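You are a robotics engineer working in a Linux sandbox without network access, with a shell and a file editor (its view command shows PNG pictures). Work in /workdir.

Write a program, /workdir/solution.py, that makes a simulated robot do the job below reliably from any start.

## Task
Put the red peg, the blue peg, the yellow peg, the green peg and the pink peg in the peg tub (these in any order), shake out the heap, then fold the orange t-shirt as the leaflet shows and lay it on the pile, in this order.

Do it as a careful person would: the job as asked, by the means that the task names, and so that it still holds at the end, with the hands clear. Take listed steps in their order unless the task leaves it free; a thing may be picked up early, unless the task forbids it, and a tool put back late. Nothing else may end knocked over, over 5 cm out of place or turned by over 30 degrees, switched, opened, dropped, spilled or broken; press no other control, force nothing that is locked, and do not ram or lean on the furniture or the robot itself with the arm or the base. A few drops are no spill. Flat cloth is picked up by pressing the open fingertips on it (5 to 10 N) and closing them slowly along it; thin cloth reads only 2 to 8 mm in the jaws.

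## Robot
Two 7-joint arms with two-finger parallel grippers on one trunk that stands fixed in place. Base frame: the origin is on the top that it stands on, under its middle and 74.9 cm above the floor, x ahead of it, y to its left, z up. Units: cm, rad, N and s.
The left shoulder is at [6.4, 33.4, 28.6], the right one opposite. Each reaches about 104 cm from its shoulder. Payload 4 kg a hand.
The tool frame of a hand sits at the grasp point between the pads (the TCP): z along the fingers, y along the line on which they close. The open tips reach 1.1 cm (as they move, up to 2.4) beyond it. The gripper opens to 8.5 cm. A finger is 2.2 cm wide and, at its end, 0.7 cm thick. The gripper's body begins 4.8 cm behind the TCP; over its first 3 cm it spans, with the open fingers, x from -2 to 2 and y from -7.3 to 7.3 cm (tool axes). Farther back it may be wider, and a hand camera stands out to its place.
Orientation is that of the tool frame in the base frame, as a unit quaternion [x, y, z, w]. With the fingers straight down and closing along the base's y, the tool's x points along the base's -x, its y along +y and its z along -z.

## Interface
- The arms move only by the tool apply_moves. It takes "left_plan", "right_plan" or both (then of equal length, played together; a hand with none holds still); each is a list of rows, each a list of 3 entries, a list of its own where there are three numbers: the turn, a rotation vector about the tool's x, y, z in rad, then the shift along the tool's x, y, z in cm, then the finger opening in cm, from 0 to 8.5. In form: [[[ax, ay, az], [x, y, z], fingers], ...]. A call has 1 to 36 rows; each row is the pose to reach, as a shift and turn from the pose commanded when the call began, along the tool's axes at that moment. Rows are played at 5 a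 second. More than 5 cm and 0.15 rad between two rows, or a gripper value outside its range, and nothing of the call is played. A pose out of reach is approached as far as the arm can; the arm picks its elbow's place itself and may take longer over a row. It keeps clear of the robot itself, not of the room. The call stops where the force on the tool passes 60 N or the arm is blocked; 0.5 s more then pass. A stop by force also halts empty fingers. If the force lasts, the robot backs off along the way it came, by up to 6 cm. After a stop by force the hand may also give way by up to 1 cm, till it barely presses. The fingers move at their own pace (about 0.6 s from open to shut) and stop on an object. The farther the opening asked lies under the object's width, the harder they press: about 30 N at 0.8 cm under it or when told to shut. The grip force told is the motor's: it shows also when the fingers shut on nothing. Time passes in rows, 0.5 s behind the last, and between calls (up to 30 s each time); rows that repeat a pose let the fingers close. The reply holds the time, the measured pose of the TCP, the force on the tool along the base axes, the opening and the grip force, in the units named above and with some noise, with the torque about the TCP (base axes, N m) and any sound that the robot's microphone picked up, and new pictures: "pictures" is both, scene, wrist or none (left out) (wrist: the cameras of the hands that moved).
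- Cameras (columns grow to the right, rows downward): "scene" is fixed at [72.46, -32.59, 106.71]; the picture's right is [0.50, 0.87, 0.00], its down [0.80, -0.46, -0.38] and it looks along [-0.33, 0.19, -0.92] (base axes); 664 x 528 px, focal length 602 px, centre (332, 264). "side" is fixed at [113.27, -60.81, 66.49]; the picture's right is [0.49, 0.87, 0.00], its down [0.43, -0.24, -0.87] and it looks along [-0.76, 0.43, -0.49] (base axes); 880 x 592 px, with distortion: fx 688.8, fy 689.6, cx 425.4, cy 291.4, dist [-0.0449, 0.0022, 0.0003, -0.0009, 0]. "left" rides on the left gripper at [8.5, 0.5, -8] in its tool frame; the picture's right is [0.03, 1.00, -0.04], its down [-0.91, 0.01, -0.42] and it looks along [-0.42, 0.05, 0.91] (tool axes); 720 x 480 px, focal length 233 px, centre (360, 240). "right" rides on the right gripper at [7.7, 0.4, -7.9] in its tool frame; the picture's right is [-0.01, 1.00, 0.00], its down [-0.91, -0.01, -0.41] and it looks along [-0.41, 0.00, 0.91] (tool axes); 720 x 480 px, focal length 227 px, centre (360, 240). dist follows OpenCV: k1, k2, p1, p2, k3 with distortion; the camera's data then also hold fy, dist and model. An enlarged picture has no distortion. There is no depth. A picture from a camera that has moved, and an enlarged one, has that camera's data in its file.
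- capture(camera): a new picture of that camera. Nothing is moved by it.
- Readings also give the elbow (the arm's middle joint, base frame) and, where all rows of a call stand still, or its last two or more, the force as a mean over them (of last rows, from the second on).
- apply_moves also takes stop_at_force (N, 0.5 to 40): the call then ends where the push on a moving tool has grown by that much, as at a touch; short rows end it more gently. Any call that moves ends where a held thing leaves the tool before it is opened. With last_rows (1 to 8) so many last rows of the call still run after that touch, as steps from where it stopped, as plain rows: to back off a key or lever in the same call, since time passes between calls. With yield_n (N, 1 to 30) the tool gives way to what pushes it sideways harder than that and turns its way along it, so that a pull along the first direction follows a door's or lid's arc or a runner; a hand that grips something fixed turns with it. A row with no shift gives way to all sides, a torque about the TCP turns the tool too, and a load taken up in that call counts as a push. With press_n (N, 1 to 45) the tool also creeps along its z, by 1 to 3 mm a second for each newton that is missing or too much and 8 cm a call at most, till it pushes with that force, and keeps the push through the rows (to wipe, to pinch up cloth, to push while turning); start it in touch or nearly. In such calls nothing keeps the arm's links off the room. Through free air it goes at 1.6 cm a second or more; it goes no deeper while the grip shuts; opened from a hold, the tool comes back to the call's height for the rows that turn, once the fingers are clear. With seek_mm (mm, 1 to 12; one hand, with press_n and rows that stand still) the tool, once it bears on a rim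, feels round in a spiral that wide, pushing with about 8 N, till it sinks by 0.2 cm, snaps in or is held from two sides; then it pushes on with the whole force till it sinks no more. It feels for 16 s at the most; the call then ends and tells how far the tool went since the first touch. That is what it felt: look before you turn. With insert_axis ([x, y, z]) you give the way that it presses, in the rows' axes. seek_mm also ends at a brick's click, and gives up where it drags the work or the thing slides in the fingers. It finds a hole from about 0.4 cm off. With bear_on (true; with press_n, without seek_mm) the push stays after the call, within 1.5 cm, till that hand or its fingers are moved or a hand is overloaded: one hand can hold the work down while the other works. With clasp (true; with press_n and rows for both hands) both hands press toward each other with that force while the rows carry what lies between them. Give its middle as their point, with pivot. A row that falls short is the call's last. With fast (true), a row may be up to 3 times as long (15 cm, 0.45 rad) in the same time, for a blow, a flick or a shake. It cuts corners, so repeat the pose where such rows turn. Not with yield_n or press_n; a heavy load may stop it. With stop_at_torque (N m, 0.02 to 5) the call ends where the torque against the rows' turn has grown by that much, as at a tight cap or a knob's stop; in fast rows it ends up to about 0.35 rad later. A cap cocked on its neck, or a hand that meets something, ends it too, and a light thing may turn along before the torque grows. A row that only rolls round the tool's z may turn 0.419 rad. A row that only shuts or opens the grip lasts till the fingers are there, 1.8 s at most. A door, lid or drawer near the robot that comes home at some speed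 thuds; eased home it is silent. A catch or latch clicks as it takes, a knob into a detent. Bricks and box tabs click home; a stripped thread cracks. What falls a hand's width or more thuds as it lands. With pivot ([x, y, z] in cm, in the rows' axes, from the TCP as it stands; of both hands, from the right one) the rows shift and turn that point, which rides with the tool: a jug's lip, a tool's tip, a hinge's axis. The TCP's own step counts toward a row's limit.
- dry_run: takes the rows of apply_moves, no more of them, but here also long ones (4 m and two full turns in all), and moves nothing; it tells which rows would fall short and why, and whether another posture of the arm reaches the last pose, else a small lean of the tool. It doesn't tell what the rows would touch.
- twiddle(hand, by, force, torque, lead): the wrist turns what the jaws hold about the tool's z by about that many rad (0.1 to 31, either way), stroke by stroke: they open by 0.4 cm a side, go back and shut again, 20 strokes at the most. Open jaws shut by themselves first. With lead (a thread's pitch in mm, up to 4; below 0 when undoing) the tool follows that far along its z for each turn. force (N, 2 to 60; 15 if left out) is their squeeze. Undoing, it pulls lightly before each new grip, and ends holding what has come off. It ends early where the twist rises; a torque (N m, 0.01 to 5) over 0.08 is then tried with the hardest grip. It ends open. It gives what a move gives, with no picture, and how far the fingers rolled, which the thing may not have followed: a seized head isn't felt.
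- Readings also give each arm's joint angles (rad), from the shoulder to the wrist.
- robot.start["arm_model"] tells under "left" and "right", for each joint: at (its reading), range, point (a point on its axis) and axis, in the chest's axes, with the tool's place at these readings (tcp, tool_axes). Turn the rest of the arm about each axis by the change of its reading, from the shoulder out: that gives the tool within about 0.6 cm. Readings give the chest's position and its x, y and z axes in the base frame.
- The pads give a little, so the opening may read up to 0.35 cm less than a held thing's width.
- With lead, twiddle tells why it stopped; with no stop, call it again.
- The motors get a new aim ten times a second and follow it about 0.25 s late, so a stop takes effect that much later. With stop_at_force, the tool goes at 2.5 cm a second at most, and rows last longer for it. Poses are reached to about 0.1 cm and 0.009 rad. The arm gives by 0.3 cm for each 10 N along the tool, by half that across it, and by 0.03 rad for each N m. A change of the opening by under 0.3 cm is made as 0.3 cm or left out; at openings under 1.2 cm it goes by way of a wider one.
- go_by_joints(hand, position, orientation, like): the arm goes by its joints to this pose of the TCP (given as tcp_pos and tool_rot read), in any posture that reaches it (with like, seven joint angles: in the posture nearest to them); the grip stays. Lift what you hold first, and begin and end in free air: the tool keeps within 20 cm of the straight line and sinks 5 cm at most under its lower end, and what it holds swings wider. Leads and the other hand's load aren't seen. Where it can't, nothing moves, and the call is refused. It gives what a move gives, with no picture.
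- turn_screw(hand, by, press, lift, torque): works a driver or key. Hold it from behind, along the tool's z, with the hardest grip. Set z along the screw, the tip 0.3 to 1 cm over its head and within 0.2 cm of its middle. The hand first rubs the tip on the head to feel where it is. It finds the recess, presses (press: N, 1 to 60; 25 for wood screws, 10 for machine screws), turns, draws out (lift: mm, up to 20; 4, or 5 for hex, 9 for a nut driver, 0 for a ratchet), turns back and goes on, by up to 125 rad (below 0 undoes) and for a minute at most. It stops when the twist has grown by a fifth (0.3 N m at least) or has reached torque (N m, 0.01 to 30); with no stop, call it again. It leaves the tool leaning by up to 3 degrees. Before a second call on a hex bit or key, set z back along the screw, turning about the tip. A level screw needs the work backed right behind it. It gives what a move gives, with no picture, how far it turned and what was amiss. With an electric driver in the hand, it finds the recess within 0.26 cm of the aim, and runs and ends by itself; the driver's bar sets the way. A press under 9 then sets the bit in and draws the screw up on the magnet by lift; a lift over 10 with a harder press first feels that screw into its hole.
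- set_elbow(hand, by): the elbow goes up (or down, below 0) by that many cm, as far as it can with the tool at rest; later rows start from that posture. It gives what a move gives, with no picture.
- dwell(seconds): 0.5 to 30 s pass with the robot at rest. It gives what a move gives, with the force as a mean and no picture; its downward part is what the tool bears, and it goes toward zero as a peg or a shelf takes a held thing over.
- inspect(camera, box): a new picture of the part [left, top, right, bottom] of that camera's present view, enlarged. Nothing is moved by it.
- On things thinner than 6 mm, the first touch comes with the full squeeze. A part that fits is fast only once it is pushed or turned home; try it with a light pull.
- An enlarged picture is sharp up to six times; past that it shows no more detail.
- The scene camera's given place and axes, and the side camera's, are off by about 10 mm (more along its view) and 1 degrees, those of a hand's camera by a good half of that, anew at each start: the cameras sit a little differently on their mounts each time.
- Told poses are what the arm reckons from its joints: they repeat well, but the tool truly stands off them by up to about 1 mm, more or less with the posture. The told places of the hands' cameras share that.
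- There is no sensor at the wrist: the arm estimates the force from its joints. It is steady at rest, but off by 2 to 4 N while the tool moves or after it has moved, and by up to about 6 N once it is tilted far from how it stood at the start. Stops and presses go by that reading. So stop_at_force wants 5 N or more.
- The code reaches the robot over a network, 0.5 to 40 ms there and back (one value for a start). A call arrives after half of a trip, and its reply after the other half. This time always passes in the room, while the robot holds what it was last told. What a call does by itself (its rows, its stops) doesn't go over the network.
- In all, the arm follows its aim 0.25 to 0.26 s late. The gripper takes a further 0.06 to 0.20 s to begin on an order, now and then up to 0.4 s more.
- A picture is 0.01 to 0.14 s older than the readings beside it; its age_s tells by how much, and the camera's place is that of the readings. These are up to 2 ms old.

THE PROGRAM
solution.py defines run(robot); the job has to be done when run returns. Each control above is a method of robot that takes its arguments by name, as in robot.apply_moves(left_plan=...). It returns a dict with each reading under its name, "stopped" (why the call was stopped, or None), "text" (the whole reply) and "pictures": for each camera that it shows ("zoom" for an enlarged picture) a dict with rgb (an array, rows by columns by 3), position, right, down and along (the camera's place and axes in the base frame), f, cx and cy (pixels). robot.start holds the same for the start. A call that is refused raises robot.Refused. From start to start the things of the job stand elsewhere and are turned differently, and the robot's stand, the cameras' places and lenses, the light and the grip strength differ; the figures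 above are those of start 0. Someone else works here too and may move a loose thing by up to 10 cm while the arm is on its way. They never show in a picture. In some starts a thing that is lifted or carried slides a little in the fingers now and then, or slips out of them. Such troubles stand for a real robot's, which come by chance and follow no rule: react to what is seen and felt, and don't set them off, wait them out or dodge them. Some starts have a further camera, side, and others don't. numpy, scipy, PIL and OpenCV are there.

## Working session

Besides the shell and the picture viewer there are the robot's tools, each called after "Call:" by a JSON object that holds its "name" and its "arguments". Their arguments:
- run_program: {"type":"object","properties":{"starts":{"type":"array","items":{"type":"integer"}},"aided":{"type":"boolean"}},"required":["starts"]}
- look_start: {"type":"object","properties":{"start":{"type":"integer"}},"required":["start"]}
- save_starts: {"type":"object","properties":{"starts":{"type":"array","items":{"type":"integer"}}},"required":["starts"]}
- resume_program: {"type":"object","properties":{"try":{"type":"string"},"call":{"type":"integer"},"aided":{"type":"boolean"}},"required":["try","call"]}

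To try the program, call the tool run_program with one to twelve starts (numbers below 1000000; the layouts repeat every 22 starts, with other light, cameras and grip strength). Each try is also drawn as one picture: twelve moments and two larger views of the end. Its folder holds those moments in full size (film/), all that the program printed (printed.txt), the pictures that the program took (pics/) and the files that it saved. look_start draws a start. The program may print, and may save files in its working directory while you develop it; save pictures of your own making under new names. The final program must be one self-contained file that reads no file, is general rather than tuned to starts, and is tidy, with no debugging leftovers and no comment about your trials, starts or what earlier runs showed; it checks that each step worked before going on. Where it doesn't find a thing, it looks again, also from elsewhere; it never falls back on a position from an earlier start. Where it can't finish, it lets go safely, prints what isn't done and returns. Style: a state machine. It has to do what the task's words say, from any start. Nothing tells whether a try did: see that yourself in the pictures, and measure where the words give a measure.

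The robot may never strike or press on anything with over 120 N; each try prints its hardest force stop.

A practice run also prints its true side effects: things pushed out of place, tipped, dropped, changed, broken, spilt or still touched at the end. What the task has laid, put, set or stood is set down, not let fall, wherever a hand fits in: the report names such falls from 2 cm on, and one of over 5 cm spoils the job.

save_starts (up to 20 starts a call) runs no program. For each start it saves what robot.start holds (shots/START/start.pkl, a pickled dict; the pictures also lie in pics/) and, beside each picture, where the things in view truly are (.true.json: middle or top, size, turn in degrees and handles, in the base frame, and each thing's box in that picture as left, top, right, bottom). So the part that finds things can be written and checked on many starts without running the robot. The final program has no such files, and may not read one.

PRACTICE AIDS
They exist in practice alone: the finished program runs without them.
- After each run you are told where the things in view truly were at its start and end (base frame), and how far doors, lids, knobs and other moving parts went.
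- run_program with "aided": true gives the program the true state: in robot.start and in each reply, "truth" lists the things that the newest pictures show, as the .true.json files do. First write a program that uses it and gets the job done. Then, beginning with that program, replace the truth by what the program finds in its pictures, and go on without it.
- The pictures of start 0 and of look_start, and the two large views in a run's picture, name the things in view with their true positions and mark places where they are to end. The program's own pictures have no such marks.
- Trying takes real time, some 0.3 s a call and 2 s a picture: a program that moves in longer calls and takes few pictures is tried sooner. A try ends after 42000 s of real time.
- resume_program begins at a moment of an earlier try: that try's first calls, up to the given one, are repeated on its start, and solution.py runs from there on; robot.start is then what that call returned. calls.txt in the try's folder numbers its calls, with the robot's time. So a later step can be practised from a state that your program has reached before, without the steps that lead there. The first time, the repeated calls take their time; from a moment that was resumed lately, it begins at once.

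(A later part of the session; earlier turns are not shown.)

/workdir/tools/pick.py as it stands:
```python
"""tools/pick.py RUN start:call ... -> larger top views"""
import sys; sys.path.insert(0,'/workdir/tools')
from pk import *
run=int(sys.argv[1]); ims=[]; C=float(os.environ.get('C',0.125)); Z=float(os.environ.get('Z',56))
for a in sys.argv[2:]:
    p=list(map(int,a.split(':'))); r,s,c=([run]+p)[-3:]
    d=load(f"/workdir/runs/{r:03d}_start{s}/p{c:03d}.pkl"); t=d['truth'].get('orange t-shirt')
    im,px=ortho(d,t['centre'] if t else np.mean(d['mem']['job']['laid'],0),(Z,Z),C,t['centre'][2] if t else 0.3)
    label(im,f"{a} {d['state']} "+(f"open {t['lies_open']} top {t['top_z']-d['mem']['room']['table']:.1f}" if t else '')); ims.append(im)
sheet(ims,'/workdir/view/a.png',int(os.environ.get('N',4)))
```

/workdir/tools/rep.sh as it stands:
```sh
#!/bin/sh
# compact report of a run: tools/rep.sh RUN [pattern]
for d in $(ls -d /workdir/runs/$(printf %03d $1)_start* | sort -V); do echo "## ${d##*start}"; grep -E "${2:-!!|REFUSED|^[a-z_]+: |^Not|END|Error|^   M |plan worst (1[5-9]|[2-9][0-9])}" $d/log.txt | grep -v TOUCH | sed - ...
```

Call:
{"name": "run_program", "arguments": {"starts": [88,96,98,99,101,102,103,105,107,108,109,111], "aided": true}}

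```text
start 88: the program ran to its end; ended at 451 s after 239 calls; force stops 0; side effects: none; picture: runs/037_start88/film.png
truly, at the start (base frame, cm): red peg middle [23.7, -23.7, 0.6], turned 100.0 degrees; peg tub inside top [27.8, -11.7, 0.4], turned 6.0 degrees; blue peg middle [15.6, -24.2, -0.3], turned -77.0 degrees; yellow peg middle [34.5, -22.8, 0.6], turned 97.0 degrees; green peg middle [16.5, -35.7, -0.3], turned 150.0 degrees; pink peg middle [33.1, -36.8, 0.6], turned 125.0 degrees; orange t-shirt middle [62.1, -2.2, 2.3], its own corners (two of the hem, then the upper outer ends) [[66.6, -8.8, -0.7], [62.1, -3.0, -0.7], [68.0, 7.1, -0.8], [58.3, -10.8, -0.8]], the middle of its top edge [59.8, 6.2, -0.4], 21% lying open; peg tub middle [27.8, -11.7, 1.8], turned 6.0 degrees; folding leaflet middle [51.6, 24.7, 12.4], turned 7.0 degrees; peg board middle [28.9, -21.6, -0.4], turned 6.0 degrees
truly, at the end (base frame, cm): red peg middle [24.2, -12.1, 1.0], turned 94.0 degrees; peg tub inside top [27.8, -11.7, 0.4], turned 6.0 degrees; blue peg middle [28.6, -11.6, 1.0], turned -80.0 degrees; yellow peg middle [31.2, -11.3, 1.0], turned 96.0 degrees; green peg middle [29.4, -12.0, 2.2], turned 98.0 degrees; pink peg middle [26.9, -11.9, 1.2], turned 90.0 degrees; orange t-shirt middle [95.9, -13.0, 5.6], its own corners (two of the hem, then the upper outer ends) [[88.0, -7.9, 5.3], [98.9, -2.3, 4.7], [101.5, -3.9, 7.0], [87.5, -14.9, 5.6]], the middle of its top edge [89.5, -4.0, 5.1], 28% lying open; folding leaflet middle [51.6, 24.7, 12.4], turned 7.0 degrees

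start 96: the program ran to its end; ended at 535 s after 305 calls; force stops 0; side effects: none; picture: runs/037_start96/film.png
truly, at the start (base frame, cm): red peg middle [23.0, -15.8, 1.5], turned 100.0 degrees; peg tub inside top [27.1, -3.7, 1.3], turned 6.0 degrees; blue peg middle [16.7, -19.8, 0.6], turned -81.0 degrees; yellow peg middle [33.8, -14.9, 1.5], turned 97.0 degrees; green peg middle [32.3, -28.1, 1.5], turned 32.0 degrees; pink peg middle [17.2, -29.5, 0.6], turned -76.0 degrees; orange t-shirt middle [64.5, 9.2, 3.1], its own corners (two of the hem, then the upper outer ends) [[66.7, 1.6, 0.1], [64.3, 8.5, 0.1], [73.1, 16.2, 0.1], [58.2, 2.2, 0.1]], the middle of its top edge [64.9, 17.9, 0.5], 21% lying open; folding leaflet middle [51.0, 32.4, 13.2], turned 0.0 degrees; peg tub middle [27.1, -3.7, 2.7], turned 6.0 degrees; peg board middle [28.2, -13.7, 0.4], turned 6.0 degrees
truly, at the end (base frame, cm): red peg middle [22.5, -4.6, 1.9], turned 114.0 degrees; peg tub inside top [27.1, -3.8, 1.3], turned 6.0 degrees; blue peg middle [27.2, -4.0, 1.9], turned -86.0 degrees; yellow peg middle [30.5, -3.6, 1.9], turned 97.0 degrees; green peg middle [25.4, -3.4, 1.9], turned 88.0 degrees; pink peg middle [28.9, -3.5, 1.9], turned -83.0 degrees; orange t-shirt middle [92.4, -8.4, 6.2], its own corners (two of the hem, then the upper outer ends) [[83.3, -4.0, 5.9], [94.4, 3.2, 5.7], [94.9, 2.8, 6.9], [90.7, -8.3, 5.5]], the middle of its top edge [82.7, -1.5, 5.5], 31% lying open; folding leaflet middle [51.0, 32.4, 13.2], turned 0.0 degrees

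start 98: the program ran to its end; ended at 929 s after 493 calls; force stops 0; side effects: none; picture: runs/037_start98/film.png
truly, at the start (base frame, cm): red peg middle [20.1, -18.7, 1.4], turned 104.0 degrees; peg tub inside top [23.5, -6.4, 1.2], turned 10.0 degrees; blue peg middle [10.1, -9.7, 0.5], turned -104.0 degrees; yellow peg middle [30.8, -17.1, 1.4], turned 101.0 degrees; green peg middle [21.6, -33.1, 1.4], turned 119.0 degrees; pink peg middle [29.6, -31.3, 1.4], turned 44.0 degrees; orange t-shirt middle [57.7, 4.0, 3.1], its own corners (two of the hem, then the upper outer ends) [[61.0, -3.2, 0.0], [57.6, 3.3, 0.0], [65.2, 12.1, 0.0], [52.5, -3.8, 0.0]], the middle of its top edge [56.9, 12.7, 0.4], 20% lying open; folding leaflet middle [43.8, 28.2, 13.2], turned 5.0 degrees; peg tub middle [23.5, -6.4, 2.6], turned 10.0 degrees; peg board middle [25.2, -16.3, 0.4], turned 10.0 degrees
truly, at the end (base frame, cm): red peg middle [20.5, -8.0, 1.8], turned 99.0 degrees; peg tub inside top [23.9, -7.6, 1.2], turned 7.0 degrees; blue peg middle [24.0, -7.5, 1.8], turned -85.0 degrees; yellow peg middle [27.3, -7.2, 1.8], turned 97.0 degrees; green peg middle [25.6, -8.1, 2.0], turned 100.0 degrees; pink peg middle [22.2, -7.6, 1.8], turned 95.0 degrees; orange t-shirt middle [81.3, -14.5, 6.2], its own corners (two of the hem, then the upper outer ends) [[73.4, -6.0, 2.6], [92.0, -11.3, 5.1], [89.0, -9.8, 6.4], [77.7, -10.1, 7.0]], the middle of its top edge [81.8, -2.4, 5.1], 31% lying open; folding leaflet middle [43.8, 28.2, 13.2], turned 5.0 degrees

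start 99: the program ran to its end; ended at 301 s after 159 calls; force stops 0; side effects: none; picture: runs/037_start99/film.png
truly, at the start (base frame, cm): red peg middle [13.2, -18.8, 0.5], turned 103.0 degrees; peg tub inside top [24.8, -9.1, 1.2], turned 3.0 degrees; blue peg middle [25.3, -20.3, 1.4], turned 91.0 degrees; yellow peg middle [30.7, -20.6, 1.4], turned 94.0 degrees; green peg middle [22.1, -30.4, 1.4], turned 87.0 degrees; pink peg middle [30.3, -33.7, 1.4], turned -150.0 degrees; orange t-shirt middle [61.8, 0.4, 3.0], its own corners (two of the hem, then the upper outer ends) [[62.8, -7.5, 0.0], [61.5, -0.3, 0.0], [71.3, 6.0, 0.0], [54.5, -5.7, 0.0]], the middle of its top edge [63.5, 8.9, 0.4], 21% lying open; peg tub middle [24.8, -9.1, 2.6], turned 3.0 degrees; peg board middle [25.2, -19.1, 0.3], turned 3.0 degrees
truly, at the end (base frame, cm): red peg middle [28.4, -9.0, 3.0], turned 91.0 degrees; peg tub inside top [24.8, -9.1, 1.2], turned 3.0 degrees; blue peg middle [21.4, -9.4, 1.8], turned 92.0 degrees; yellow peg middle [28.2, -9.0, 1.8], turned 92.0 degrees; green peg middle [24.9, -9.2, 1.8], turned 92.0 degrees; pink peg middle [23.1, -9.2, 1.8], turned -88.0 degrees; orange t-shirt middle [61.8, 0.4, 3.0], its own corners (two of the hem, then the upper outer ends) [[62.8, -7.5, 0.0], [61.5, -0.3, 0.0], [71.3, 6.0, 0.0], [54.5, -5.7, 0.0]], the middle of its top edge [63.5, 8.9, 0.4], 21% lying open; folding leaflet middle [58.7, 27.9, 13.1], turned -3.0 degrees

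start 101: the program ran to its end; ended at 250 s after 148 calls; force stops 0; side effects: none; picture: runs/037_start101/film.png
truly, at the start (base frame, cm): red peg middle [19.2, -19.5, 1.4], turned 93.0 degrees; peg tub inside top [24.8, -8.1, 1.2], turned -1.0 degrees; blue peg middle [24.6, -19.3, 1.4], turned 87.0 degrees; yellow peg middle [30.0, -20.0, 1.4], turned 90.0 degrees; green peg middle [10.7, -22.5, 0.5], turned -122.0 degrees; pink peg middle [26.4, -32.7, 1.4], turned 157.0 degrees; orange t-shirt middle [53.9, -0.2, 3.1], its own corners (two of the hem, then the upper outer ends) [[55.0, -8.0, 0.0], [53.6, -0.9, 0.0], [63.3, 5.5, 0.0], [46.6, -6.3, 0.0]], the middle of its top edge [55.4, 8.4, 0.4], 21% lying open; folding leaflet middle [51.3, 25.2, 13.2], turned 2.0 degrees; peg tub middle [24.8, -8.1, 2.6], turned -1.0 degrees; peg board middle [24.6, -18.1, 0.4], turned -1.0 degrees
truly, at the end (base frame, cm): red peg middle [28.2, -8.0, 1.8], turned 89.0 degrees; peg tub inside top [24.8, -8.1, 1.2], turned -1.0 degrees; blue peg middle [21.2, -8.2, 1.8], turned 88.0 degrees; yellow peg middle [28.4, -8.1, 3.0], turned 88.0 degrees; green peg middle [24.9, -8.2, 1.8], turned -90.0 degrees; pink peg middle [23.0, -8.4, 1.8], turned -92.0 degrees; orange t-shirt middle [53.9, -0.2, 3.1], its own corners (two of the hem, then the upper outer ends) [[55.0, -8.0, 0.0], [53.6, -0.9, 0.0], [63.3, 5.5, 0.0], [46.6, -6.3, 0.0]], the middle of its top edge [55.4, 8.4, 0.4], 21% lying open; folding leaflet middle [51.3, 25.2, 13.2], turned 2.0 degrees

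start 102: the program ran to its end; ended at 682 s after 340 calls; force stops 0; side effects: none; picture: runs/037_start102/film.png
truly, at the start (base frame, cm): red peg middle [28.3, -26.7, 1.0], turned -177.0 degrees; peg tub inside top [16.9, -21.2, 0.8], turned 89.0 degrees; blue peg middle [28.1, -21.3, 1.0], turned 177.0 degrees; yellow peg middle [28.7, -15.9, 1.0], turned -180.0 degrees; green peg middle [40.9, -32.4, 0.6], turned -117.0 degrees; pink peg middle [24.2, -35.0, 0.1], turned -87.0 degrees; orange t-shirt middle [10.0, 15.5, 2.7], its own corners (two of the hem, then the upper outer ends) [[17.8, 16.6, -0.4], [10.7, 15.2, -0.4], [4.3, 25.0, -0.4], [16.0, 8.3, -0.4]], the middle of its top edge [1.4, 17.1, 0.0], 21% lying open
truly, at the end (base frame, cm): red peg middle [16.9, -24.8, 1.4], turned -178.0 degrees; peg tub inside top [16.9, -21.0, 0.8], turned 90.0 degrees; blue peg middle [16.7, -17.5, 1.4], turned 176.0 degrees; yellow peg middle [16.7, -21.1, 1.4], turned -180.0 degrees; green peg middle [16.6, -23.4, 1.6], turned -180.0 degrees; pink peg middle [16.8, -19.3, 1.4], turned 179.0 degrees; orange t-shirt middle [32.6, 41.5, 6.0], its own corners (two of the hem, then the upper outer ends) [[25.1, 34.0, 5.1], [23.0, 38.5, 6.2], [31.0, 40.1, 7.2], [35.3, 37.4, 6.0]], the middle of its top edge [23.5, 36.2, 5.6], 26% lying open; folded cream t-shirt middle [30.5, 40.7, 3.5], turned 118.0 degrees; folded blue t-shirt middle [30.3, 41.9, 1.4], turned 116.0 degrees; pile board middle [30.4, 41.2, 0.0], turned 117.0 degrees

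start 103: the program ran to its end; ended at 995 s after 490 calls; force stops 0; side effects: none; picture: runs/037_start103/film.png
truly, at the start (base frame, cm): red peg middle [19.2, -37.5, 0.1], turned -40.0 degrees; peg tub inside top [28.3, -10.6, 0.8], turned 5.0 degrees; blue peg middle [29.3, -21.8, 1.0], turned 93.0 degrees; yellow peg middle [34.7, -21.9, 1.0], turned 96.0 degrees; green peg middle [17.1, -28.4, 0.1], turned 114.0 degrees; pink peg middle [33.6, -36.8, 0.8], turned -141.0 degrees; orange t-shirt middle [65.0, 1.7, 2.6], its own corners (two of the hem, then the upper outer ends) [[65.5, -6.2, -0.4], [64.7, 1.0, -0.4], [74.8, 6.7, -0.4], [57.4, -3.9, -0.4]], the middle of its top edge [67.2, 10.1, 0.0], 20% lying open; peg tub middle [28.3, -10.6, 2.2], turned 5.0 degrees; folding leaflet middle [52.4, 27.0, 12.7], turned 11.0 degrees; peg board middle [29.2, -20.6, -0.1], turned 5.0 degrees
truly, at the end (base frame, cm): red peg middle [27.1, -11.0, 1.6], turned -78.0 degrees; peg tub inside top [28.3, -10.6, 0.8], turned 5.0 degrees; blue peg middle [24.9, -11.1, 1.4], turned 97.0 degrees; yellow peg middle [31.7, -10.2, 1.4], turned 96.0 degrees; green peg middle [28.5, -10.3, 1.4], turned 101.0 degrees; pink peg middle [29.8, -10.3, 2.6], turned 95.0 degrees; orange t-shirt middle [62.3, -20.3, 0.9], its own corners (two of the hem, then the upper outer ends) [[63.2, -29.7, 1.9], [65.2, -27.7, 1.3], [61.4, -17.8, 1.0], [54.7, -24.9, 1.0]], the middle of its top edge [64.7, -31.8, -0.3], 26% lying open; folding leaflet middle [52.4, 27.0, 12.7], turned 11.0 degrees

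start 105: the program ran to its end; ended at 550 s after 271 calls; force stops 0; side effects: none; picture: runs/037_start105/film.png
truly, at the start (base frame, cm): red peg middle [17.6, -30.3, 0.5], turned 8.0 degrees; peg tub inside top [19.4, -16.7, 1.2], turned 86.0 degrees; blue peg middle [30.6, -17.4, 1.4], turned 174.0 degrees; yellow peg middle [31.5, -12.1, 1.4], turned 177.0 degrees; green peg middle [46.7, -25.5, 0.7], turned -118.0 degrees; pink peg middle [43.1, -13.9, 1.4], turned -83.0 degrees; orange t-shirt middle [14.9, 16.5, 3.1], its own corners (two of the hem, then the upper outer ends) [[22.7, 18.0, 0.1], [15.6, 16.2, 0.1], [8.7, 25.6, 0.0], [21.4, 9.6, 0.0]], the middle of its top edge [6.3, 17.6, 0.4], 21% lying open
truly, at the end (base frame, cm): red peg middle [19.9, -16.4, 1.8], turned -3.0 degrees; peg tub inside top [19.6, -16.3, 1.2], turned 85.0 degrees; blue peg middle [19.4, -19.9, 1.8], turned 175.0 degrees; yellow peg middle [19.9, -12.5, 1.8], turned 177.0 degrees; green peg middle [20.6, -14.2, 1.8], turned -178.0 degrees; pink peg middle [20.1, -18.0, 1.8], turned -7.0 degrees; orange t-shirt middle [39.1, 45.8, 6.5], its own corners (two of the hem, then the upper outer ends) [[31.8, 42.2, 5.5], [29.1, 46.3, 5.7], [34.4, 51.4, 7.3], [37.5, 38.2, 6.4]], the middle of its top edge [29.3, 43.1, 5.3], 25% lying open; folded cream t-shirt middle [37.5, 45.5, 3.9], turned 101.0 degrees; folded blue t-shirt middle [37.3, 45.7, 1.8], turned 99.0 degrees; pile board middle [37.5, 46.0, 0.4], turned 100.0 degrees

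start 107: the program ran to its end; ended at 802 s after 426 calls; force stops 1, the hardest at 88 N; side effects: wa peg board was pushed out of place; picture: runs/037_start107/film.png
truly, at the start (base frame, cm): red peg middle [27.7, -31.4, -0.1], turned 29.0 degrees; peg tub inside top [19.2, -18.0, 0.6], turned 89.0 degrees; blue peg middle [30.4, -18.3, 0.8], turned 177.0 degrees; yellow peg middle [31.1, -12.9, 0.8], turned 180.0 degrees; green peg middle [43.2, -26.8, 0.8], turned -85.0 degrees; pink peg middle [40.3, -15.1, 0.8], turned -174.0 degrees; orange t-shirt middle [13.1, 16.2, 2.5], its own corners (two of the hem, then the upper outer ends) [[20.8, 18.4, -0.5], [13.9, 16.0, -0.5], [6.1, 24.7, -0.6], [20.2, 9.9, -0.6]], the middle of its top edge [4.5, 16.5, -0.2], 20% lying open; peg board middle [29.2, -18.2, -0.2], turned 89.0 degrees
truly, at the end (base frame, cm): red peg middle [14.9, -32.4, 0.7], turned 2.0 degrees; peg tub inside top [16.4, -32.9, 0.2], turned 94.0 degrees; blue peg middle [14.6, -28.2, 0.7], turned -177.0 degrees; yellow peg middle [15.5, -35.9, 0.7], turned -174.0 degrees; green peg middle [15.7, -34.3, 0.8], turned -179.0 degrees; pink peg middle [14.7, -29.9, 0.9], turned -175.0 degrees; orange t-shirt middle [32.6, 47.2, 5.8], its own corners (two of the hem, then the upper outer ends) [[25.6, 41.5, 5.6], [26.4, 48.2, 6.3], [24.4, 54.2, 4.5], [32.4, 40.3, 6.0]], the middle of its top edge [21.7, 42.8, 4.6], 30% lying open; folded cream t-shirt middle [31.0, 46.2, 3.3], turned 101.0 degrees; folded blue t-shirt middle [30.7, 46.4, 1.2], turned 99.0 degrees; peg board middle [38.3, -39.3, -0.2], turned 104.0 degrees; pile board middle [31.0, 46.7, -0.2], turned 100.0 degrees

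start 108: the program ran to its end; ended at 1004 s after 461 calls; force stops 0; side effects: wa pile board was pushed out of place; wa peg board was pushed out of place; picture: runs/037_start108/film.png
truly, at the start (base frame, cm): red peg middle [23.6, -16.3, 0.7], turned 177.0 degrees; peg tub inside top [12.8, -9.6, 0.5], turned 83.0 degrees; blue peg middle [24.0, -10.9, 0.7], turned 171.0 degrees; yellow peg middle [25.2, -5.6, 0.7], turned 174.0 degrees; green peg middle [35.2, -25.9, -0.2], turned -60.0 degrees; pink peg middle [36.7, -9.6, 0.7], turned 91.0 degrees; orange t-shirt middle [30.9, 19.6, 2.1], its own corners (two of the hem, then the upper outer ends) [[38.4, 20.2, 0.0], [34.6, 20.8, -0.6], [28.4, 30.7, -0.7], [37.5, 17.4, -0.7]], the middle of its top edge [24.6, 22.5, -0.7], 19% lying open; peg board middle [22.8, -10.7, -0.3], turned 83.0 degrees
truly, at the end (base frame, cm): red peg middle [25.3, -29.6, 1.1], turned 171.0 degrees; peg tub inside top [24.7, -33.7, 0.5], turned 83.0 degrees; blue peg middle [24.4, -37.3, 1.1], turned 176.0 degrees; yellow peg middle [24.7, -33.6, 1.1], turned 173.0 degrees; green peg middle [25.2, -31.9, 1.1], turned -6.0 degrees; pink peg middle [25.1, -35.5, 1.1], turned -6.0 degrees; orange t-shirt middle [27.2, 11.4, 2.6], its own corners (two of the hem, then the upper outer ends) [[31.0, 6.9, -0.7], [28.1, 15.1, -0.7], [21.2, 18.7, -0.7], [25.0, 6.1, -0.7]], the middle of its top edge [22.7, 12.4, 2.2], 18% lying open; folded cream t-shirt middle [34.3, 47.1, 3.2], turned 97.0 degrees; folded blue t-shirt middle [34.1, 47.3, 1.1], turned 95.0 degrees; pile board middle [34.3, 47.6, -0.3], turned 96.0 degrees; folding leaflet middle [-15.9, 34.4, 12.5], turned 79.0 degrees

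start 109: the program ran to its end; ended at 401 s after 226 calls; force stops 0; side effects: none; picture: runs/037_start109/film.png
truly, at the start (base frame, cm): red peg middle [53.8, -44.3, 1.1], turned 178.0 degrees; peg tub inside top [42.9, -37.7, 0.9], turned 84.0 degrees; blue peg middle [54.1, -38.9, 1.1], turned 172.0 degrees; yellow peg middle [51.3, -52.3, 0.2], turned 130.0 degrees; green peg middle [69.0, -36.5, 1.1], turned 72.0 degrees; pink peg middle [64.8, -53.6, 0.2], turned 45.0 degrees; orange t-shirt middle [37.7, -8.3, 2.8], its own corners (two of the hem, then the upper outer ends) [[45.6, -8.1, -0.2], [38.3, -8.7, -0.2], [33.1, 1.7, -0.3], [42.9, -16.2, -0.3]], the middle of its top edge [29.4, -5.8, 0.2], 21% lying open; peg tub middle [42.9, -37.7, 2.3], turned 84.0 degrees; peg board middle [52.9, -38.7, 0.1], turned 84.0 degrees; folding leaflet middle [16.3, 0.2, 12.9], turned 83.0 degrees
truly, at the end (base frame, cm): red peg middle [43.0, -33.6, 1.5], turned 174.0 degrees; peg tub inside top [42.9, -37.7, 0.9], turned 84.0 degrees; blue peg middle [42.6, -41.1, 1.5], turned 175.0 degrees; yellow peg middle [42.7, -37.3, 1.5], turned 171.0 degrees; green peg middle [42.8, -38.7, 1.7], turned 174.0 degrees; pink peg middle [43.0, -35.1, 1.7], turned 175.0 degrees; orange t-shirt middle [59.0, 29.8, 6.0], its own corners (two of the hem, then the upper outer ends) [[51.9, 24.7, 5.5], [51.0, 34.0, 5.7], [50.6, 36.1, 5.9], [56.5, 21.2, 6.3]], the middle of its top edge [47.6, 28.8, 4.9], 29% lying open; peg tub middle [42.9, -37.7, 2.3], turned 84.0 degrees; peg board middle [52.9, -38.7, 0.1], turned 84.0 degrees; folded cream t-shirt middle [57.5, 29.8, 3.7], turned 92.0 degrees; folded blue t-shirt middle [57.3, 30.2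, 1.5], turned 89.0 degrees; pile board middle [57.6, 30.3, 0.1], turned 90.0 degrees

start 111: the program ran to its end; ended at 1004 s after 466 calls; force stops 0; side effects: wa peg board was pushed out of place; wa tee is still touched; picture: runs/037_start111/film.png
truly, at the start (base frame, cm): red peg middle [28.8, -25.5, 0.5], turned -38.0 degrees; peg tub inside top [17.0, -11.9, 1.2], turned 92.0 degrees; blue peg middle [28.2, -11.6, 1.4], turned 180.0 degrees; yellow peg middle [28.6, -6.1, 1.4], turned -177.0 degrees; green peg middle [41.6, -24.9, 0.5], turned -125.0 degrees; pink peg middle [41.7, -8.0, 1.4], turned -109.0 degrees; orange t-shirt middle [5.4, 15.9, 3.1], its own corners (two of the hem, then the upper outer ends) [[13.3, 16.8, 0.0], [6.1, 15.6, 0.0], [0.0, 25.5, 0.0], [11.3, 8.5, 0.0]], the middle of its top edge [-3.0, 17.7, 0.4], 20% lying open; peg board middle [27.0, -11.6, 0.4], turned 92.0 degrees
truly, at the end (base frame, cm): red peg middle [29.9, -35.8, 1.8], turned 18.0 degrees; peg tub inside top [29.5, -35.6, 1.2], turned 107.0 degrees; blue peg middle [28.7, -32.2, 1.8], turned -163.0 degrees; yellow peg middle [30.6, -38.7, 1.8], turned -162.0 degrees; green peg middle [30.0, -37.2, 3.0], turned -164.0 degrees; pink peg middle [28.9, -34.5, 2.0], turned -161.0 degrees; orange t-shirt middle [24.6, 1.1, 1.0], its own corners (two of the hem, then the upper outer ends) [[32.1, 20.5, 3.3], [11.6, 18.4, 1.3], [9.3, -10.6, 0.0], [32.1, -8.9, 2.7]], the middle of its top edge [31.1, -16.8, 0.5], 65% lying open; folded cream t-shirt middle [27.2, 50.4, 3.9], turned 100.0 degrees; pile board middle [27.2, 50.9, 0.4], turned 99.0 degrees; folded blue t-shirt middle [26.9, 50.9, 1.8], turned 98.0 degrees; folding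 leaflet middle [-18.9, 10.5, 13.2], turned 101.0 degrees
```

```bash
cd /workdir; W=170 tools/rep.sh 37 '!!|REFUSED|^[a-z_]+: |^Not|END|Error|^   M c[0-9]+ check' | grep -v 'TOUCH\|CAP\|!! hardest' | sed 's/ at \[.*//' | uniq -c | sed 's/^ *1 //'
```

```text
## 88
M c198 check_packet length=22.3 width=17.5 out=0.593 fill=0.947
M c224 check_pile collar=2 length=22.5 width=19.1 dv=-0.497 du=0.248 turn=-0.821 edges=0.852 out=0.802 fill=0.928
END t=450.6 real=3413 cpu=39
## 96
c167 apply_m18 L[44,11.4,16.1] h-145 l[31,12] o3.84 F[-1,-1,-0] sw8 R[56.5,10.9,12.5] h15 l[8,7] o3.77 F[2,1,0] sw7 !! left hand out of reach: row 14 (row 14: the arm wou
fold_hem: a move fell short
c185 apply_m23 L[56.6,11.8,5.1] h15 l[-18,-5] o3.84 F[0,-1,1] sw14 R[46.3,1.3,15.6] h0 l[-0,0] o3.71 F[0,-0,0] sw8 !! right hand out of reach: row 19 (row 19: the arm wou
M c198 check_packet length=22.1 width=19.6 out=0.439 fill=0.94
M c224 check_pile collar=2.57 length=22.7 width=20.6 dv=0.0324 du=0.376 turn=3.93 edges=1.96 out=1.41 fill=0.922
c228 apply_m25 R[80,1.2,15] h0 l[29,5] o0.0 F[2,2,0] sw2 !! stopped in row 3 (right hand): the held thing left the tool
take_back: what was held left the fingers
M c239 check_pile collar=2.43 length=22.9 width=20.4 dv=0.173 du=0.306 turn=4.89 edges=1.99 out=1.48 fill=0.924
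take_back: the cloth left the fingers
M c256 check_pile collar=2.09 length=23.5 width=20.2 dv=0.412 du=0.446 turn=6.52 edges=2.35 out=1.8 fill=0.916
take_back: the cloth left the fingers
M c273 check_pile collar=2.33 length=23.5 width=20.2 dv=0.44 du=0.396 turn=6.4 edges=2.31 out=1.77 fill=0.916
take_back: the cloth left the fingers
M c290 check_pile collar=2.07 length=23.5 width=20.1 dv=0.47 du=0.515 turn=7.59 edges=2.56 out=2.03 fill=0.922
Not done: fold the t-shirt; lay it neatly on the pile
END t=535.2 real=3577 cpu=43
## 98
c83 apply_m3 R[21.3,-32.8,8.9] h-59 l[-14,24] o0.52 F[-1,1,0] sw5 !! stopped in row 3 (right hand): the held thing left the tool
take_peg: what was held left the fingers
M c252 check_packet length=22.9 width=18.5 out=0.765 fill=0.944
M c281 check_pile collar=1.73 length=22.9 width=20.3 dv=-0.799 du=1.1 turn=7.7 edges=3.25 out=1.23 fill=0.932
M c290 check_packet length=18.3 width=15.8 out=0.964 fill=0.901
M c405 check_packet length=23.9 width=18.3 out=0.641 fill=0.929
M c433 check_pile collar=0.293 length=23.4 width=20 dv=-1.48 du=1.33 turn=10.4 edges=3.84 out=1.21 fill=0.929
take_back: the cloth left the fingers
M c448 check_pile collar=0.3 length=23.5 width=20 dv=-1.49 du=1.28 turn=10.4 edges=3.78 out=1.02 fill=0.93
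take_back: the cloth left the fingers
M c463 check_pile collar=0.658 length=23.6 width=19.9 dv=-1.48 du=1.27 turn=10.5 edges=3.77 out=0.843 fill=0.936
take_back: the cloth left the fingers
M c478 check_pile collar=0.527 length=23.6 width=19.9 dv=-1.43 du=1.27 turn=10.2 edges=3.7 out=1.01 fill=0.934
Not done: fold the t-shirt; lay it neatly on the pile
END t=929.2 real=6267 cpu=88
## 99
choose_peg: the arms can't get there
      3 recover: the arms can't get there
     10 take_peg: the arms can't get there
Not done: put the pegs in the tub; shake out the heap; fold the t-shirt; lay it neatly on the pile
END t=301.1 real=415 cpu=33
## 101
Not done: put the pegs in the tub; shake out the heap; fold the t-shirt; lay it neatly on the pile
END t=250.0 real=366 cpu=19
## 102
M c284 check_packet length=21.2 width=18.7 out=0.177 fill=0.953
M c315 check_pile collar=1.28 length=21.3 width=18.1 dv=-1.25 du=-0.251 turn=0.48 edges=2.13 out=0.388 fill=0.946
END t=681.7 real=4712 cpu=66
## 103
c70 apply_m8 R[31,-19.2,10.6] h70 l[0,-0] o0.59 F[1,-2,1] sw4 !! stopped in row 6 (right hand): the held thing left the tool
stow_peg: what was held left the fingers
M c194 check_packet length=22.1 width=17.8 out=0.712 fill=0.946
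fetch_pile: the hands did not hold the board
M c211 check_packet length=22.1 width=17.8 out=0.821 fill=0.947
fetch_pile: the hands did not hold the board
M c227 check_packet length=22.2 width=17.8 out=0.764 fill=0.943
fetch_pile: the hands did not hold the board
M c241 check_packet length=22.1 width=17.8 out=0.829 fill=0.946
fetch_pile: the hands did not hold the board
M c255 check_packet length=22.2 width=17.8 out=0.711 fill=0.944
fetch_pile: the hands did not hold the board
M c269 check_packet length=22.1 width=17.8 out=0.762 fill=0.944
M c295 check_pile collar=1.87 length=22.9 width=19.1 dv=-0.225 du=0.933 turn=5.17 edges=2.01 out=1.68 fill=0.937
take_back: the cloth left the fingers
M c308 check_packet length=18.5 width=18.8 out=1.29 fill=0.914
return_pile: a move fell short
M c450 check_packet length=22.8 width=17.6 out=0.775 fill=0.94
M c464 check_packet length=22.8 width=17.6 out=0.802 fill=0.937
Not done: fold the t-shirt; lay it neatly on the pile
END t=995.5 real=5227 cpu=109
## 105
M c235 check_packet length=21.2 width=17.5 out=0.248 fill=0.963
M c255 check_pile collar=0.868 length=22.4 width=17.6 dv=-0.708 du=-0.0636 turn=2.1 edges=1.29 out=0.395 fill=0.929
END t=549.9 real=4005 cpu=62
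## 107
      2 make_room: the board is not to be seen
c170 apply_m15 L[17.1,0.3,1.2] h-0 l[0,0] o0.34 F[1,-2,0] sw6 R[26,-49.7,2.9] h15 l[-11,11] o0.23 F[-1,0,6] sw4 !! stopped in row 15 (right hand): the force on the tool p
shake_out: a move was stopped: stopped in row 15 (right hand): the force on the tool passed its limit at 88 N (the readings are from after the stop); the commanded pose i
M c324 check_packet length=22.3 width=17.5 out=1.15 fill=0.944
M c352 check_pile collar=2.19 length=23.3 width=19.8 dv=-0.354 du=-0.643 turn=-0.295 edges=1.16 out=0.354 fill=0.938
      2 return_board: the board is not to be seen
return_board: the arms can't get there
      2 return_board: the board is not to be seen
Not done: put the board back in its place
END t=802.5 real=4820 cpu=75
## 108
c243 apply_m2 L[40.8,4.4,50] h-177 l[10,-8] o0.26 F[-1,1,-1] sw14 R[13.3,7.7,50.3] h-45 l[-12,15] o0.32 F[0,1,-2] sw0 !! left hand out of reach: row 2 (row 2: joint 1 at 
c246 apply_m2 L[40.9,4.4,50] h-176 l[9,-8] o0.26 F[-2,0,-0] sw12 R[13.2,7.6,50.3] h-45 l[-12,14] o0.32 F[1,-0,0] sw0 !! left hand out of reach: row 2 (row 2: joint 1 at i
c249 apply_m2 L[40.8,4.4,49.9] h-176 l[9,-8] o0.26 F[-1,1,0] sw13 R[13.3,7.6,50.2] h-45 l[-12,14] o0.32 F[1,-2,2] sw0 !! left hand out of reach: row 2 (row 2: joint 1 at 
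c252 apply_m2 L[40.8,4.5,50] h-176 l[9,-8] o0.26 F[-1,1,-1] sw14 R[13.3,7.6,50.3] h-45 l[-12,14] o0.32 F[0,-2,0] sw0 !! left hand out of reach: row 2 (row 2: joint 1 at i
lay_by_hem: a move fell short
M c419 check_packet length=21.7 width=17.2 out=1.21 fill=0.945
M c447 check_pile collar=0.983 length=22.2 width=17.7 dv=-0.469 du=-0.32 turn=4.75 edges=1.85 out=1.62 fill=0.944
M c458 check_packet length=18.5 width=15.3 out=2.54 fill=0.962
END t=1004.4 real=6878 cpu=103
## 109
M c183 check_packet length=22.4 width=19.3 out=0.767 fill=0.915
M c211 check_pile collar=0.639 length=23.1 width=18.8 dv=-0.165 du=0.241 turn=0.518 edges=0.407 out=0.358 fill=0.938
END t=401.4 real=2925 cpu=37
## 111
M c209 check_packet length=22.5 width=16.7 out=0.664 fill=0.956
M c236 check_pile collar=0.349 length=22.7 width=16.3 dv=0.591 du=0.148 turn=1.52 edges=1.76 out=0.772 fill=0.951
M c245 check_packet length=18.7 width=16.4 out=1.68 fill=0.92
M c362 check_packet length=22.7 width=17.2 out=0.255 fill=0.947
M c392 check_pile collar=1.04 length=21.8 width=16.6 dv=0.559 du=0.363 turn=4.2 edges=2.34 out=1.68 fill=0.957
M c404 check_packet length=18.6 width=16.8 out=1.16 fill=0.908
END t=1003.8 real=6468 cpu=114
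```

```bash
cd /workdir && Z=33 C=0.14 N=6 python3 tools/pick.py 37 88:198 88:224 96:198 96:224 98:252 98:281 98:405 98:433 103:269 103:295 107:324 107:352 108:419 108:447 111:209 111:236 111:362 111:392 102:284 102:315 105:235 105:255 109:183 109:211
```

```text
/workdir/view/a.png (944, 1416, 3)
```

View /workdir/view/a.png

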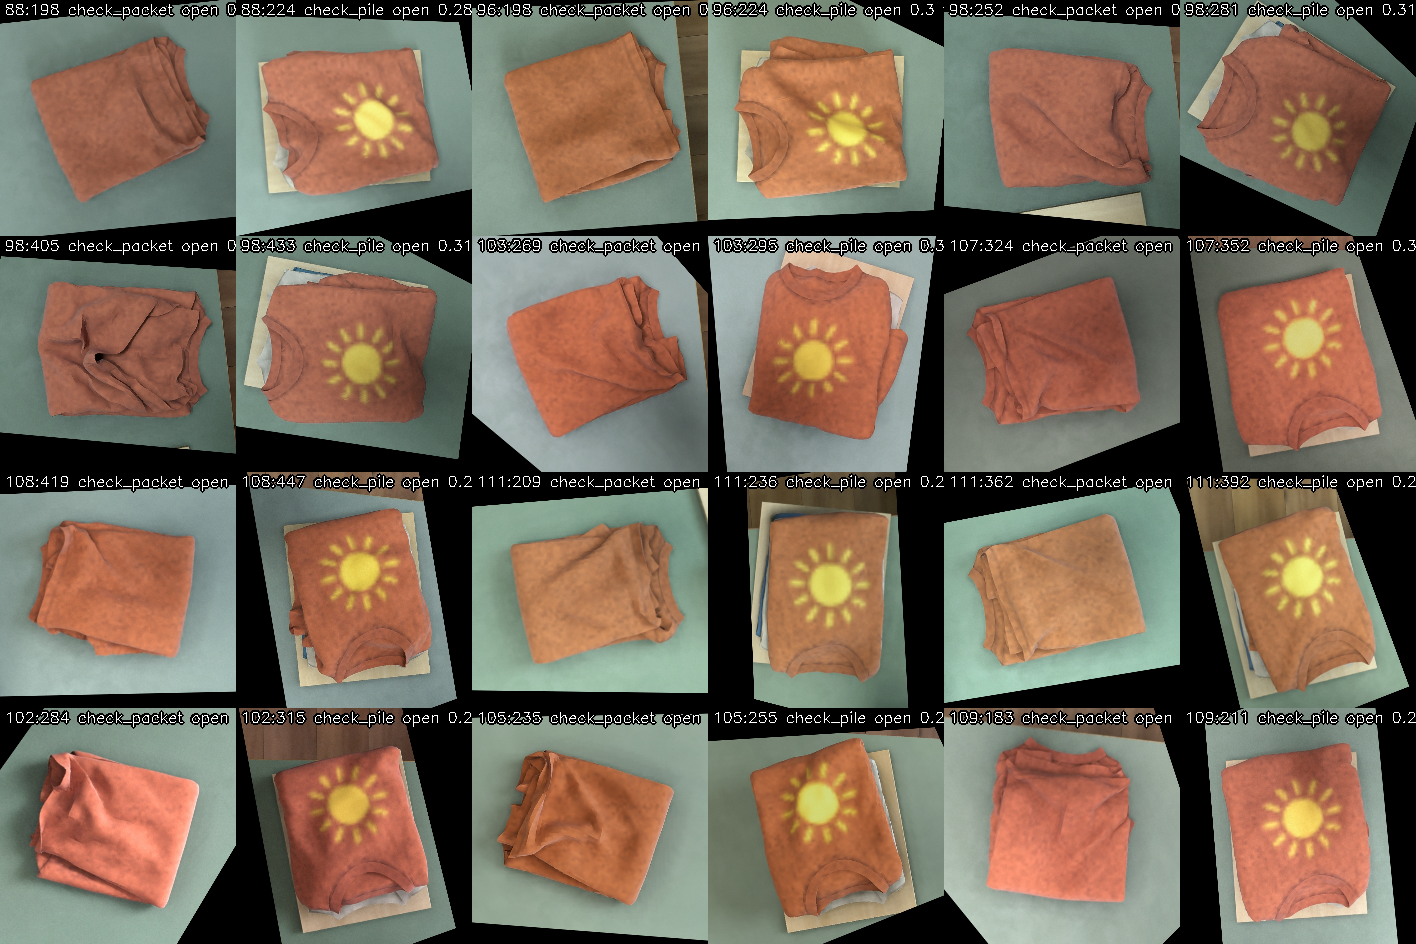

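```bash
cd /workdir && cat tools/layreg.py; cd tools; V=1 python3 layreg.py 36 37 | cut -c1-200
```

```text
import sys,math,re; sys.path.insert(0,'/workdir/tools')
from pk import *
X=[]
for run in map(int,sys.argv[1:]):
  for s in sorted(int(d.split('start')[1]) for d in glob.glob(f'/workdir/runs/{run:03d}_start*')):
    txt=open(f'/workdir/runs/{run:03d}_start{s}/log.txt').read().split('\n')
    before=None; L={int(m[1]):l for l in txt if (m:=re.match(r'   c(\d+) ',l))}
    M={int(m[1]):{k:float(v) for k,v in re.findall(r'(\w+)=(\S+)',l)} for l in txt if (m:=re.match(r'   M c(\d+) check_pile',l))}
    for f in files(run,s):
        d=pickle.load(open(f,'rb')); n=int(f[-7:-4])
        if not d['zoom']: continue
        if d['state']=='lay_on_pile':
            d=load(f); sh=S.Shirt(view(d),room(d),S.Grid(S.Frame(np.mean(d['mem']['job']['laid'],0),0.0),(50,50),0.125),0.8); fr,size=sh.rectangle(un(d['mem']['job']['frame']).angle); before=(fr,size,n)
        if d['state']=='check_pile' and before and n in M:
            p=un(d['mem']['room']['pile']); R=[]; fr,size,n0=before; m=M[n]; before=None
            for k in range(n0,n):
                h=[(eval(q[2]),float(q[3]),eval(q[4]),float(q[5]),eval(q[6])) for q in re.finditer(r'([LR])\[([^\]]+)\] h(\S+) l\[([^\]]+)\] o(\S+) F\[([^\]]+)\]',L.get(k,''))]
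                if len(h)==2 and max(h[0][3],h[1][3])<2.5: R.append(h)
            hi=[i for i,h in enumerate(R) if h[0][0][2]>20]
            if not hi or m['edges']>6: continue
            a,t,b=R[hi[0]-1],R[hi[-1]],R[-1]
            A=fr.local([x[0][:2] for x in a]); A=A[np.argsort(A[:,1])]; B=p.local([x[0][:2] for x in b]); o=np.argsort(B[:,1]); B=B[o]
            slant=math.degrees(math.atan2(A[1,0]-A[0,0],A[1,1]-A[0,1])); tn=math.radians(m['turn'])
            row=dict(free=m['du']+11.5*tn, closed=m['du']-11.5*tn, vfree=m['dv']+m['length']/2-11.45, vclosed=m['dv']-m['length']/2+11.45, wid=m['width']-size[1],
                     slant=slant, off=A[:,1].mean(), come=p.local(fr.origin)[1], rot=math.degrees(S.wrap(p.angle+math.pi-fr.angle)), do=b[o[1]][3]-b[o[0]][3], roll=float(np.mean([np.dot(x[2],p.left) for x in b])), roll0=-float(np.mean([np.dot(x[2],fr.left) for x in a])), pitch=float(np.mean([np.dot(x[2],p.ahead) for x in b])), dz=t[o[1]][0][2]-t[o[0]][0][2], len=size[0], bite=A[:,0].mean()+size[0]/2, w=size[1])
            X.append(list(row.values()))
            if os.environ.get('V'): print(f"{run}:{s}"," ".join(f"{k} {v:.1f}" for k,v in row.items()))
X=np.array(X); K=list(row); C=np.corrcoef(X.T); print(len(X))
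print("       "," ".join(f"{k:>6}" for k in K))
for nm,r in (("mean",X.mean(0)),("sd",X.std(0)),*zip(K[:5],C)): print(f"{nm:7}"," ".join(f"{v:6.2f}" for v in r))
np.save('/tmp/layreg.npy',X)
36:73 free 0.3 closed 0.1 vfree 0.4 vclosed 0.7 wid 0.9 slant 1.1 off 0.1 come 18.9 rot -27.5 do -0.1 roll -26.7 roll0 -27.6 pitch 3.4 dz 0.0 len 21.8 bite 2.7 w 17.2
36:74 free -1.2 closed -0.9 vfree -1.6 vclosed -1.8 wid -8.5 slant 1.6 off -0.6 come 26.9 rot 4.7 do 0.2 roll -28.2 roll0 -20.7 pitch -3.4 dz 0.0 len 23.1 bite 2.9 w 19.6
36:74 free 0.8 closed 0.3 vfree 0.4 vclosed -0.2 wid 0.2 slant -2.5 off 0.1 come -12.9 rot -68.4 do 0.1 roll -22.3 roll0 -24.5 pitch 5.8 dz 0.2 len 22.2 bite 2.8 w 18.2
36:75 free -0.9 closed 0.1 vfree -0.6 vclosed -0.6 wid 1.0 slant 1.2 off -0.1 come 23.1 rot 4.1 do 0.1 roll -22.5 roll0 -22.2 pitch -3.1 dz 0.2 len 22.3 bite 2.9 w 17.5
36:77 free 2.1 closed -0.6 vfree 0.1 vclosed 0.1 wid 1.8 slant -3.5 off -0.0 come -5.4 rot -73.2 do 0.0 roll -21.7 roll0 -22.2 pitch 8.0 dz 0.4 len 22.0 bite 3.0 w 18.2
36:78 free 1.0 closed 0.6 vfree 0.4 vclosed 0.4 wid 0.6 slant -1.1 off 0.0 come 17.5 rot -42.2 do 0.0 roll -29.4 roll0 -24.9 pitch 4.8 dz -0.3 len 22.6 bite 2.9 w 19.2
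36:81 free 0.2 closed -0.5 vfree 0.2 vclosed -0.1 wid -0.3 slant 0.7 off -0.2 come -11.1 rot -79.6 do -0.0 roll -21.7 roll0 -21.8 pitch 4.0 dz -0.2 len 21.8 bite 2.8 w 17.8
36:84 free 0.4 closed 0.6 vfree 0.2 vclosed 0.1 wid 0.9 slant -3.3 off 0.1 come -7.9 rot -63.6 do 0.0 roll -20.4 roll0 -21.7 pitch -0.7 dz -0.4 len 21.4 bite 2.9 w 18.6
36:89 free -1.2 closed 0.2 vfree -1.9 vclosed 0.7 wid -0.9 slant 2.2 off 0.0 come 56.6 rot 96.8 do 0.2 roll -3.1 roll0 6.3 pitch -3.9 dz 0.0 len 22.5 bite 3.1 w 19.1
37:88 free 0.1 closed 0.4 vfree -0.7 vclosed -0.3 wid 1.6 slant -1.3 off -0.1 come 23.7 rot -14.7 do 0.0 roll -34.8 roll0 -31.3 pitch -3.8 dz 0.3 len 22.2 bite 2.8 w 17.5
37:96 free 1.2 closed -0.4 vfree -0.1 vclosed 0.1 wid 1.1 slant -1.4 off -0.1 come 20.6 rot -17.4 do 0.0 roll -37.5 roll0 -31.7 pitch 4.0 dz 0.4 len 22.1 bite 2.8 w 19.5
37:98 free 2.6 closed -0.4 vfree -0.8 vclosed -0.8 wid 1.8 slant -9.5 off 0.2 come 19.9 rot -27.4 do -0.0 roll -18.8 roll0 -21.4 pitch 4.5 dz -0.1 len 22.9 bite 3.1 w 18.5
37:98 free 3.4 closed -0.8 vfree -1.2 vclosed -1.7 wid 1.7 slant -3.8 off 0.3 come 22.1 rot -6.8 do 0.0 roll -23.7 roll0 -24.9 pitch 3.8 dz 0.4 len 23.9 bite 3.4 w 18.3
37:102 free -0.2 closed -0.3 vfree -2.0 vclosed -0.5 wid -0.6 slant 2.2 off -0.2 come 32.8 rot -63.9 do -0.0 roll -12.4 roll0 -12.4 pitch 0.4 dz 0.0 len 20.9 bite 2.7 w 18.7
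37:103 free 2.0 closed -0.1 vfree -0.2 vclosed -0.2 wid 1.3 slant -3.0 off -0.1 come -26.3 rot -121.0 do -0.1 roll -25.9 roll0 -30.7 pitch 10.6 dz -0.8 len 22.2 bite 3.1 w 17.8
37:105 free 0.4 closed -0.5 vfree -1.0 vclosed -0.5 wid 0.2 slant 2.5 off -0.1 come 36.1 rot -60.6 do -0.0 roll -12.6 roll0 -13.0 pitch -3.4 dz -0.1 len 21.2 bite 2.7 w 17.4
37:107 free -0.7 closed -0.6 vfree -0.2 vclosed -0.6 wid 2.3 slant -3.2 off -0.1 come 37.1 rot -87.7 do 0.1 roll -15.5 roll0 -15.5 pitch -4.1 dz 0.6 len 22.2 bite 2.9 w 17.5
37:108 free 0.6 closed -1.3 vfree -0.8 vclosed -0.1 wid 0.6 slant -1.7 off -0.5 come 34.6 rot -69.7 do -0.1 roll -15.6 roll0 -15.7 pitch -3.5 dz 0.6 len 21.7 bite 2.9 w 17.1
37:109 free 0.3 closed 0.1 vfree -0.1 vclosed -0.3 wid -0.6 slant 3.7 off -0.0 come 33.4 rot 10.7 do 0.0 roll 0.6 roll0 -0.1 pitch -4.0 dz -0.1 len 22.4 bite 3.0 w 19.4
37:111 free 0.5 closed -0.2 vfree 0.5 vclosed 0.7 wid -0.4 slant -0.8 off -0.1 come 56.2 rot 76.2 do 0.1 roll -3.0 roll0 3.3 pitch 0.2 dz -0.1 len 22.6 bite 2.9 w 16.7
37:111 free 1.2 closed -0.5 vfree 0.0 vclosed 1.1 wid -0.6 slant -2.4 off -0.2 come 31.8 rot -88.4 do 0.0 roll -15.7 roll0 -15.5 pitch -3.4 dz 0.1 len 22.7 bite 2.8 w 17.2
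21
          free closed  vfree vclosed    wid  slant    off   come    rot     do   roll  roll0  pitch     dz    len   bite      w
mean      0.62  -0.22  -0.43  -0.18   0.19  -1.06  -0.08  20.36 -34.26   0.03 -19.55 -18.48   0.77   0.05  22.22   2.92  18.15
sd        1.17   0.48   0.75   0.71   2.15   2.92   0.20  21.37  52.43   0.08   9.66  10.40   4.47   0.33   0.64   0.16   0.85
free      1.00  -0.18   0.23  -0.10   0.49  -0.68   0.51  -0.40  -0.31  -0.41  -0.22  -0.38   0.67  -0.04   0.34   0.49  -0.05
closed   -0.18   1.00   0.35   0.41   0.22   0.13   0.52  -0.18   0.20   0.15  -0.05  -0.03   0.07  -0.47  -0.16  -0.12   0.15
vfree     0.23   0.35   1.00   0.50   0.37  -0.23   0.26  -0.41  -0.27  -0.09  -0.16  -0.24   0.37  -0.15  -0.05  -0.20  -0.30
vclosed  -0.10   0.41   0.50   1.00   0.28   0.11   0.12   0.11   0.05  -0.12   0.22   0.26   0.03  -0.17  -0.34  -0.36  -0.29
wid       0.49   0.22   0.37   0.28   1.00  -0.46   0.67  -0.20  -0.29  -0.47  -0.07  -0.24   0.32   0.16  -0.19   0.17  -0.38
```

```bash
cd /workdir && for s in 101 99; do grep '^==\|^[a-z_]*: ' runs/037_start$s/log.txt | sed 's/== //; s/ t=[0-9.]*//' | tr '\n' ';' | cut -c1-1100; echo; done; cd tools; python3 pegcheck.py 37 101 99 | cut -c1-900
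```

```text
survey c0;touch_table c11;choose_peg c16;take_peg c18;stow_peg c25;choose_peg c31;choose_peg c33;take_peg c35;stow_peg c41;choose_peg c47;take_peg c49;stow_peg c55;choose_peg c61;choose_peg c63;take_peg c65;stow_peg c71;choose_peg c77;take_peg c79;choose_peg c81;take_peg c83;stow_peg c89;choose_peg c95;choose_peg c97;choose_peg c99;choose_peg c101;choose_peg c103;choose_peg c105;survey c105;touch_table c116;choose_peg c121;choose_peg c123;choose_peg c126;choose_peg c128;choose_peg c130;choose_peg c132;survey c132;survey c143;stop c143;clear_hands c143;

survey c0;touch_table c11;choose_peg c16;take_peg c19;stow_peg c25;choose_peg c31;take_peg c33;stow_peg c39;choose_peg c45;take_peg c47;stow_peg c53;choose_peg c59;take_peg c61;stow_peg c67;choose_peg c73;take_peg c75;stow_peg c81;choose_peg c87;choose_peg c89;take_peg c91;choose_peg c95;choose_peg: the arms can't get there;recover c95;clear_hands c95;recover: the arms can't get there;recover c97;clear_hands c97;recover: the arms can't get there;recover c98;clear_hands c98;recover: the arms can't get there;recover c100;clear_hands c100;choose_peg c103;take_peg c105;take_peg: the arms can't get there;recover c105;clear_hands c105;choose_peg c108;take_peg c110;take_peg: the arms can't get there;recover c110;clear_hands c110;choose_peg c113;take_peg c115;take_peg: the arms can't get there;recover c115;clear_hands c115;choose_peg c118;take_peg c121;take_peg: the arms can't get there;recover c121;clear_hands c121;choose_peg c124;take_peg c126;take_peg: the arms can't get there;recover c126;clear_hands c126;choose_peg c129;take_peg c131;take_peg: the arms can't get there;recover c131;clear

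101 033c notub; 035c board[0.  2.2] miss:pink; 049c miss:pink false:red[ 27. -32.]; 063c notub; 065c board[-0.   2.2] miss:pink; 073s tub[-0.1  0.6]; 079c miss:pink false:red[ 26. -32.]; 099c board[0.1 1.8] false:yellow[-8. 10.]; 105c false:yellow[-8.  9.]; 126c board[0.2 2.2]
99 047c false:yellow[-9. 15.]; 083s tub[-0.   0.5]; 089c false:yellow[-9. 14.]; 105c false:yellow[-9. 15.]; 110c false:yellow[-9. 15.]; 115c false:yellow[-9. 14.]; 121c false:yellow[-9. 14.]; 126c false:yellow[-9. 14.]; 131c false:yellow[-9. 15.]; 136c false:yellow[-9. 15.]; 141c false:yellow[-9. 14.]; 146c false:yellow[-9. 15.]; 151c false:yellow[-9. 15.]; 156c false:yellow[-9. 14.]
```

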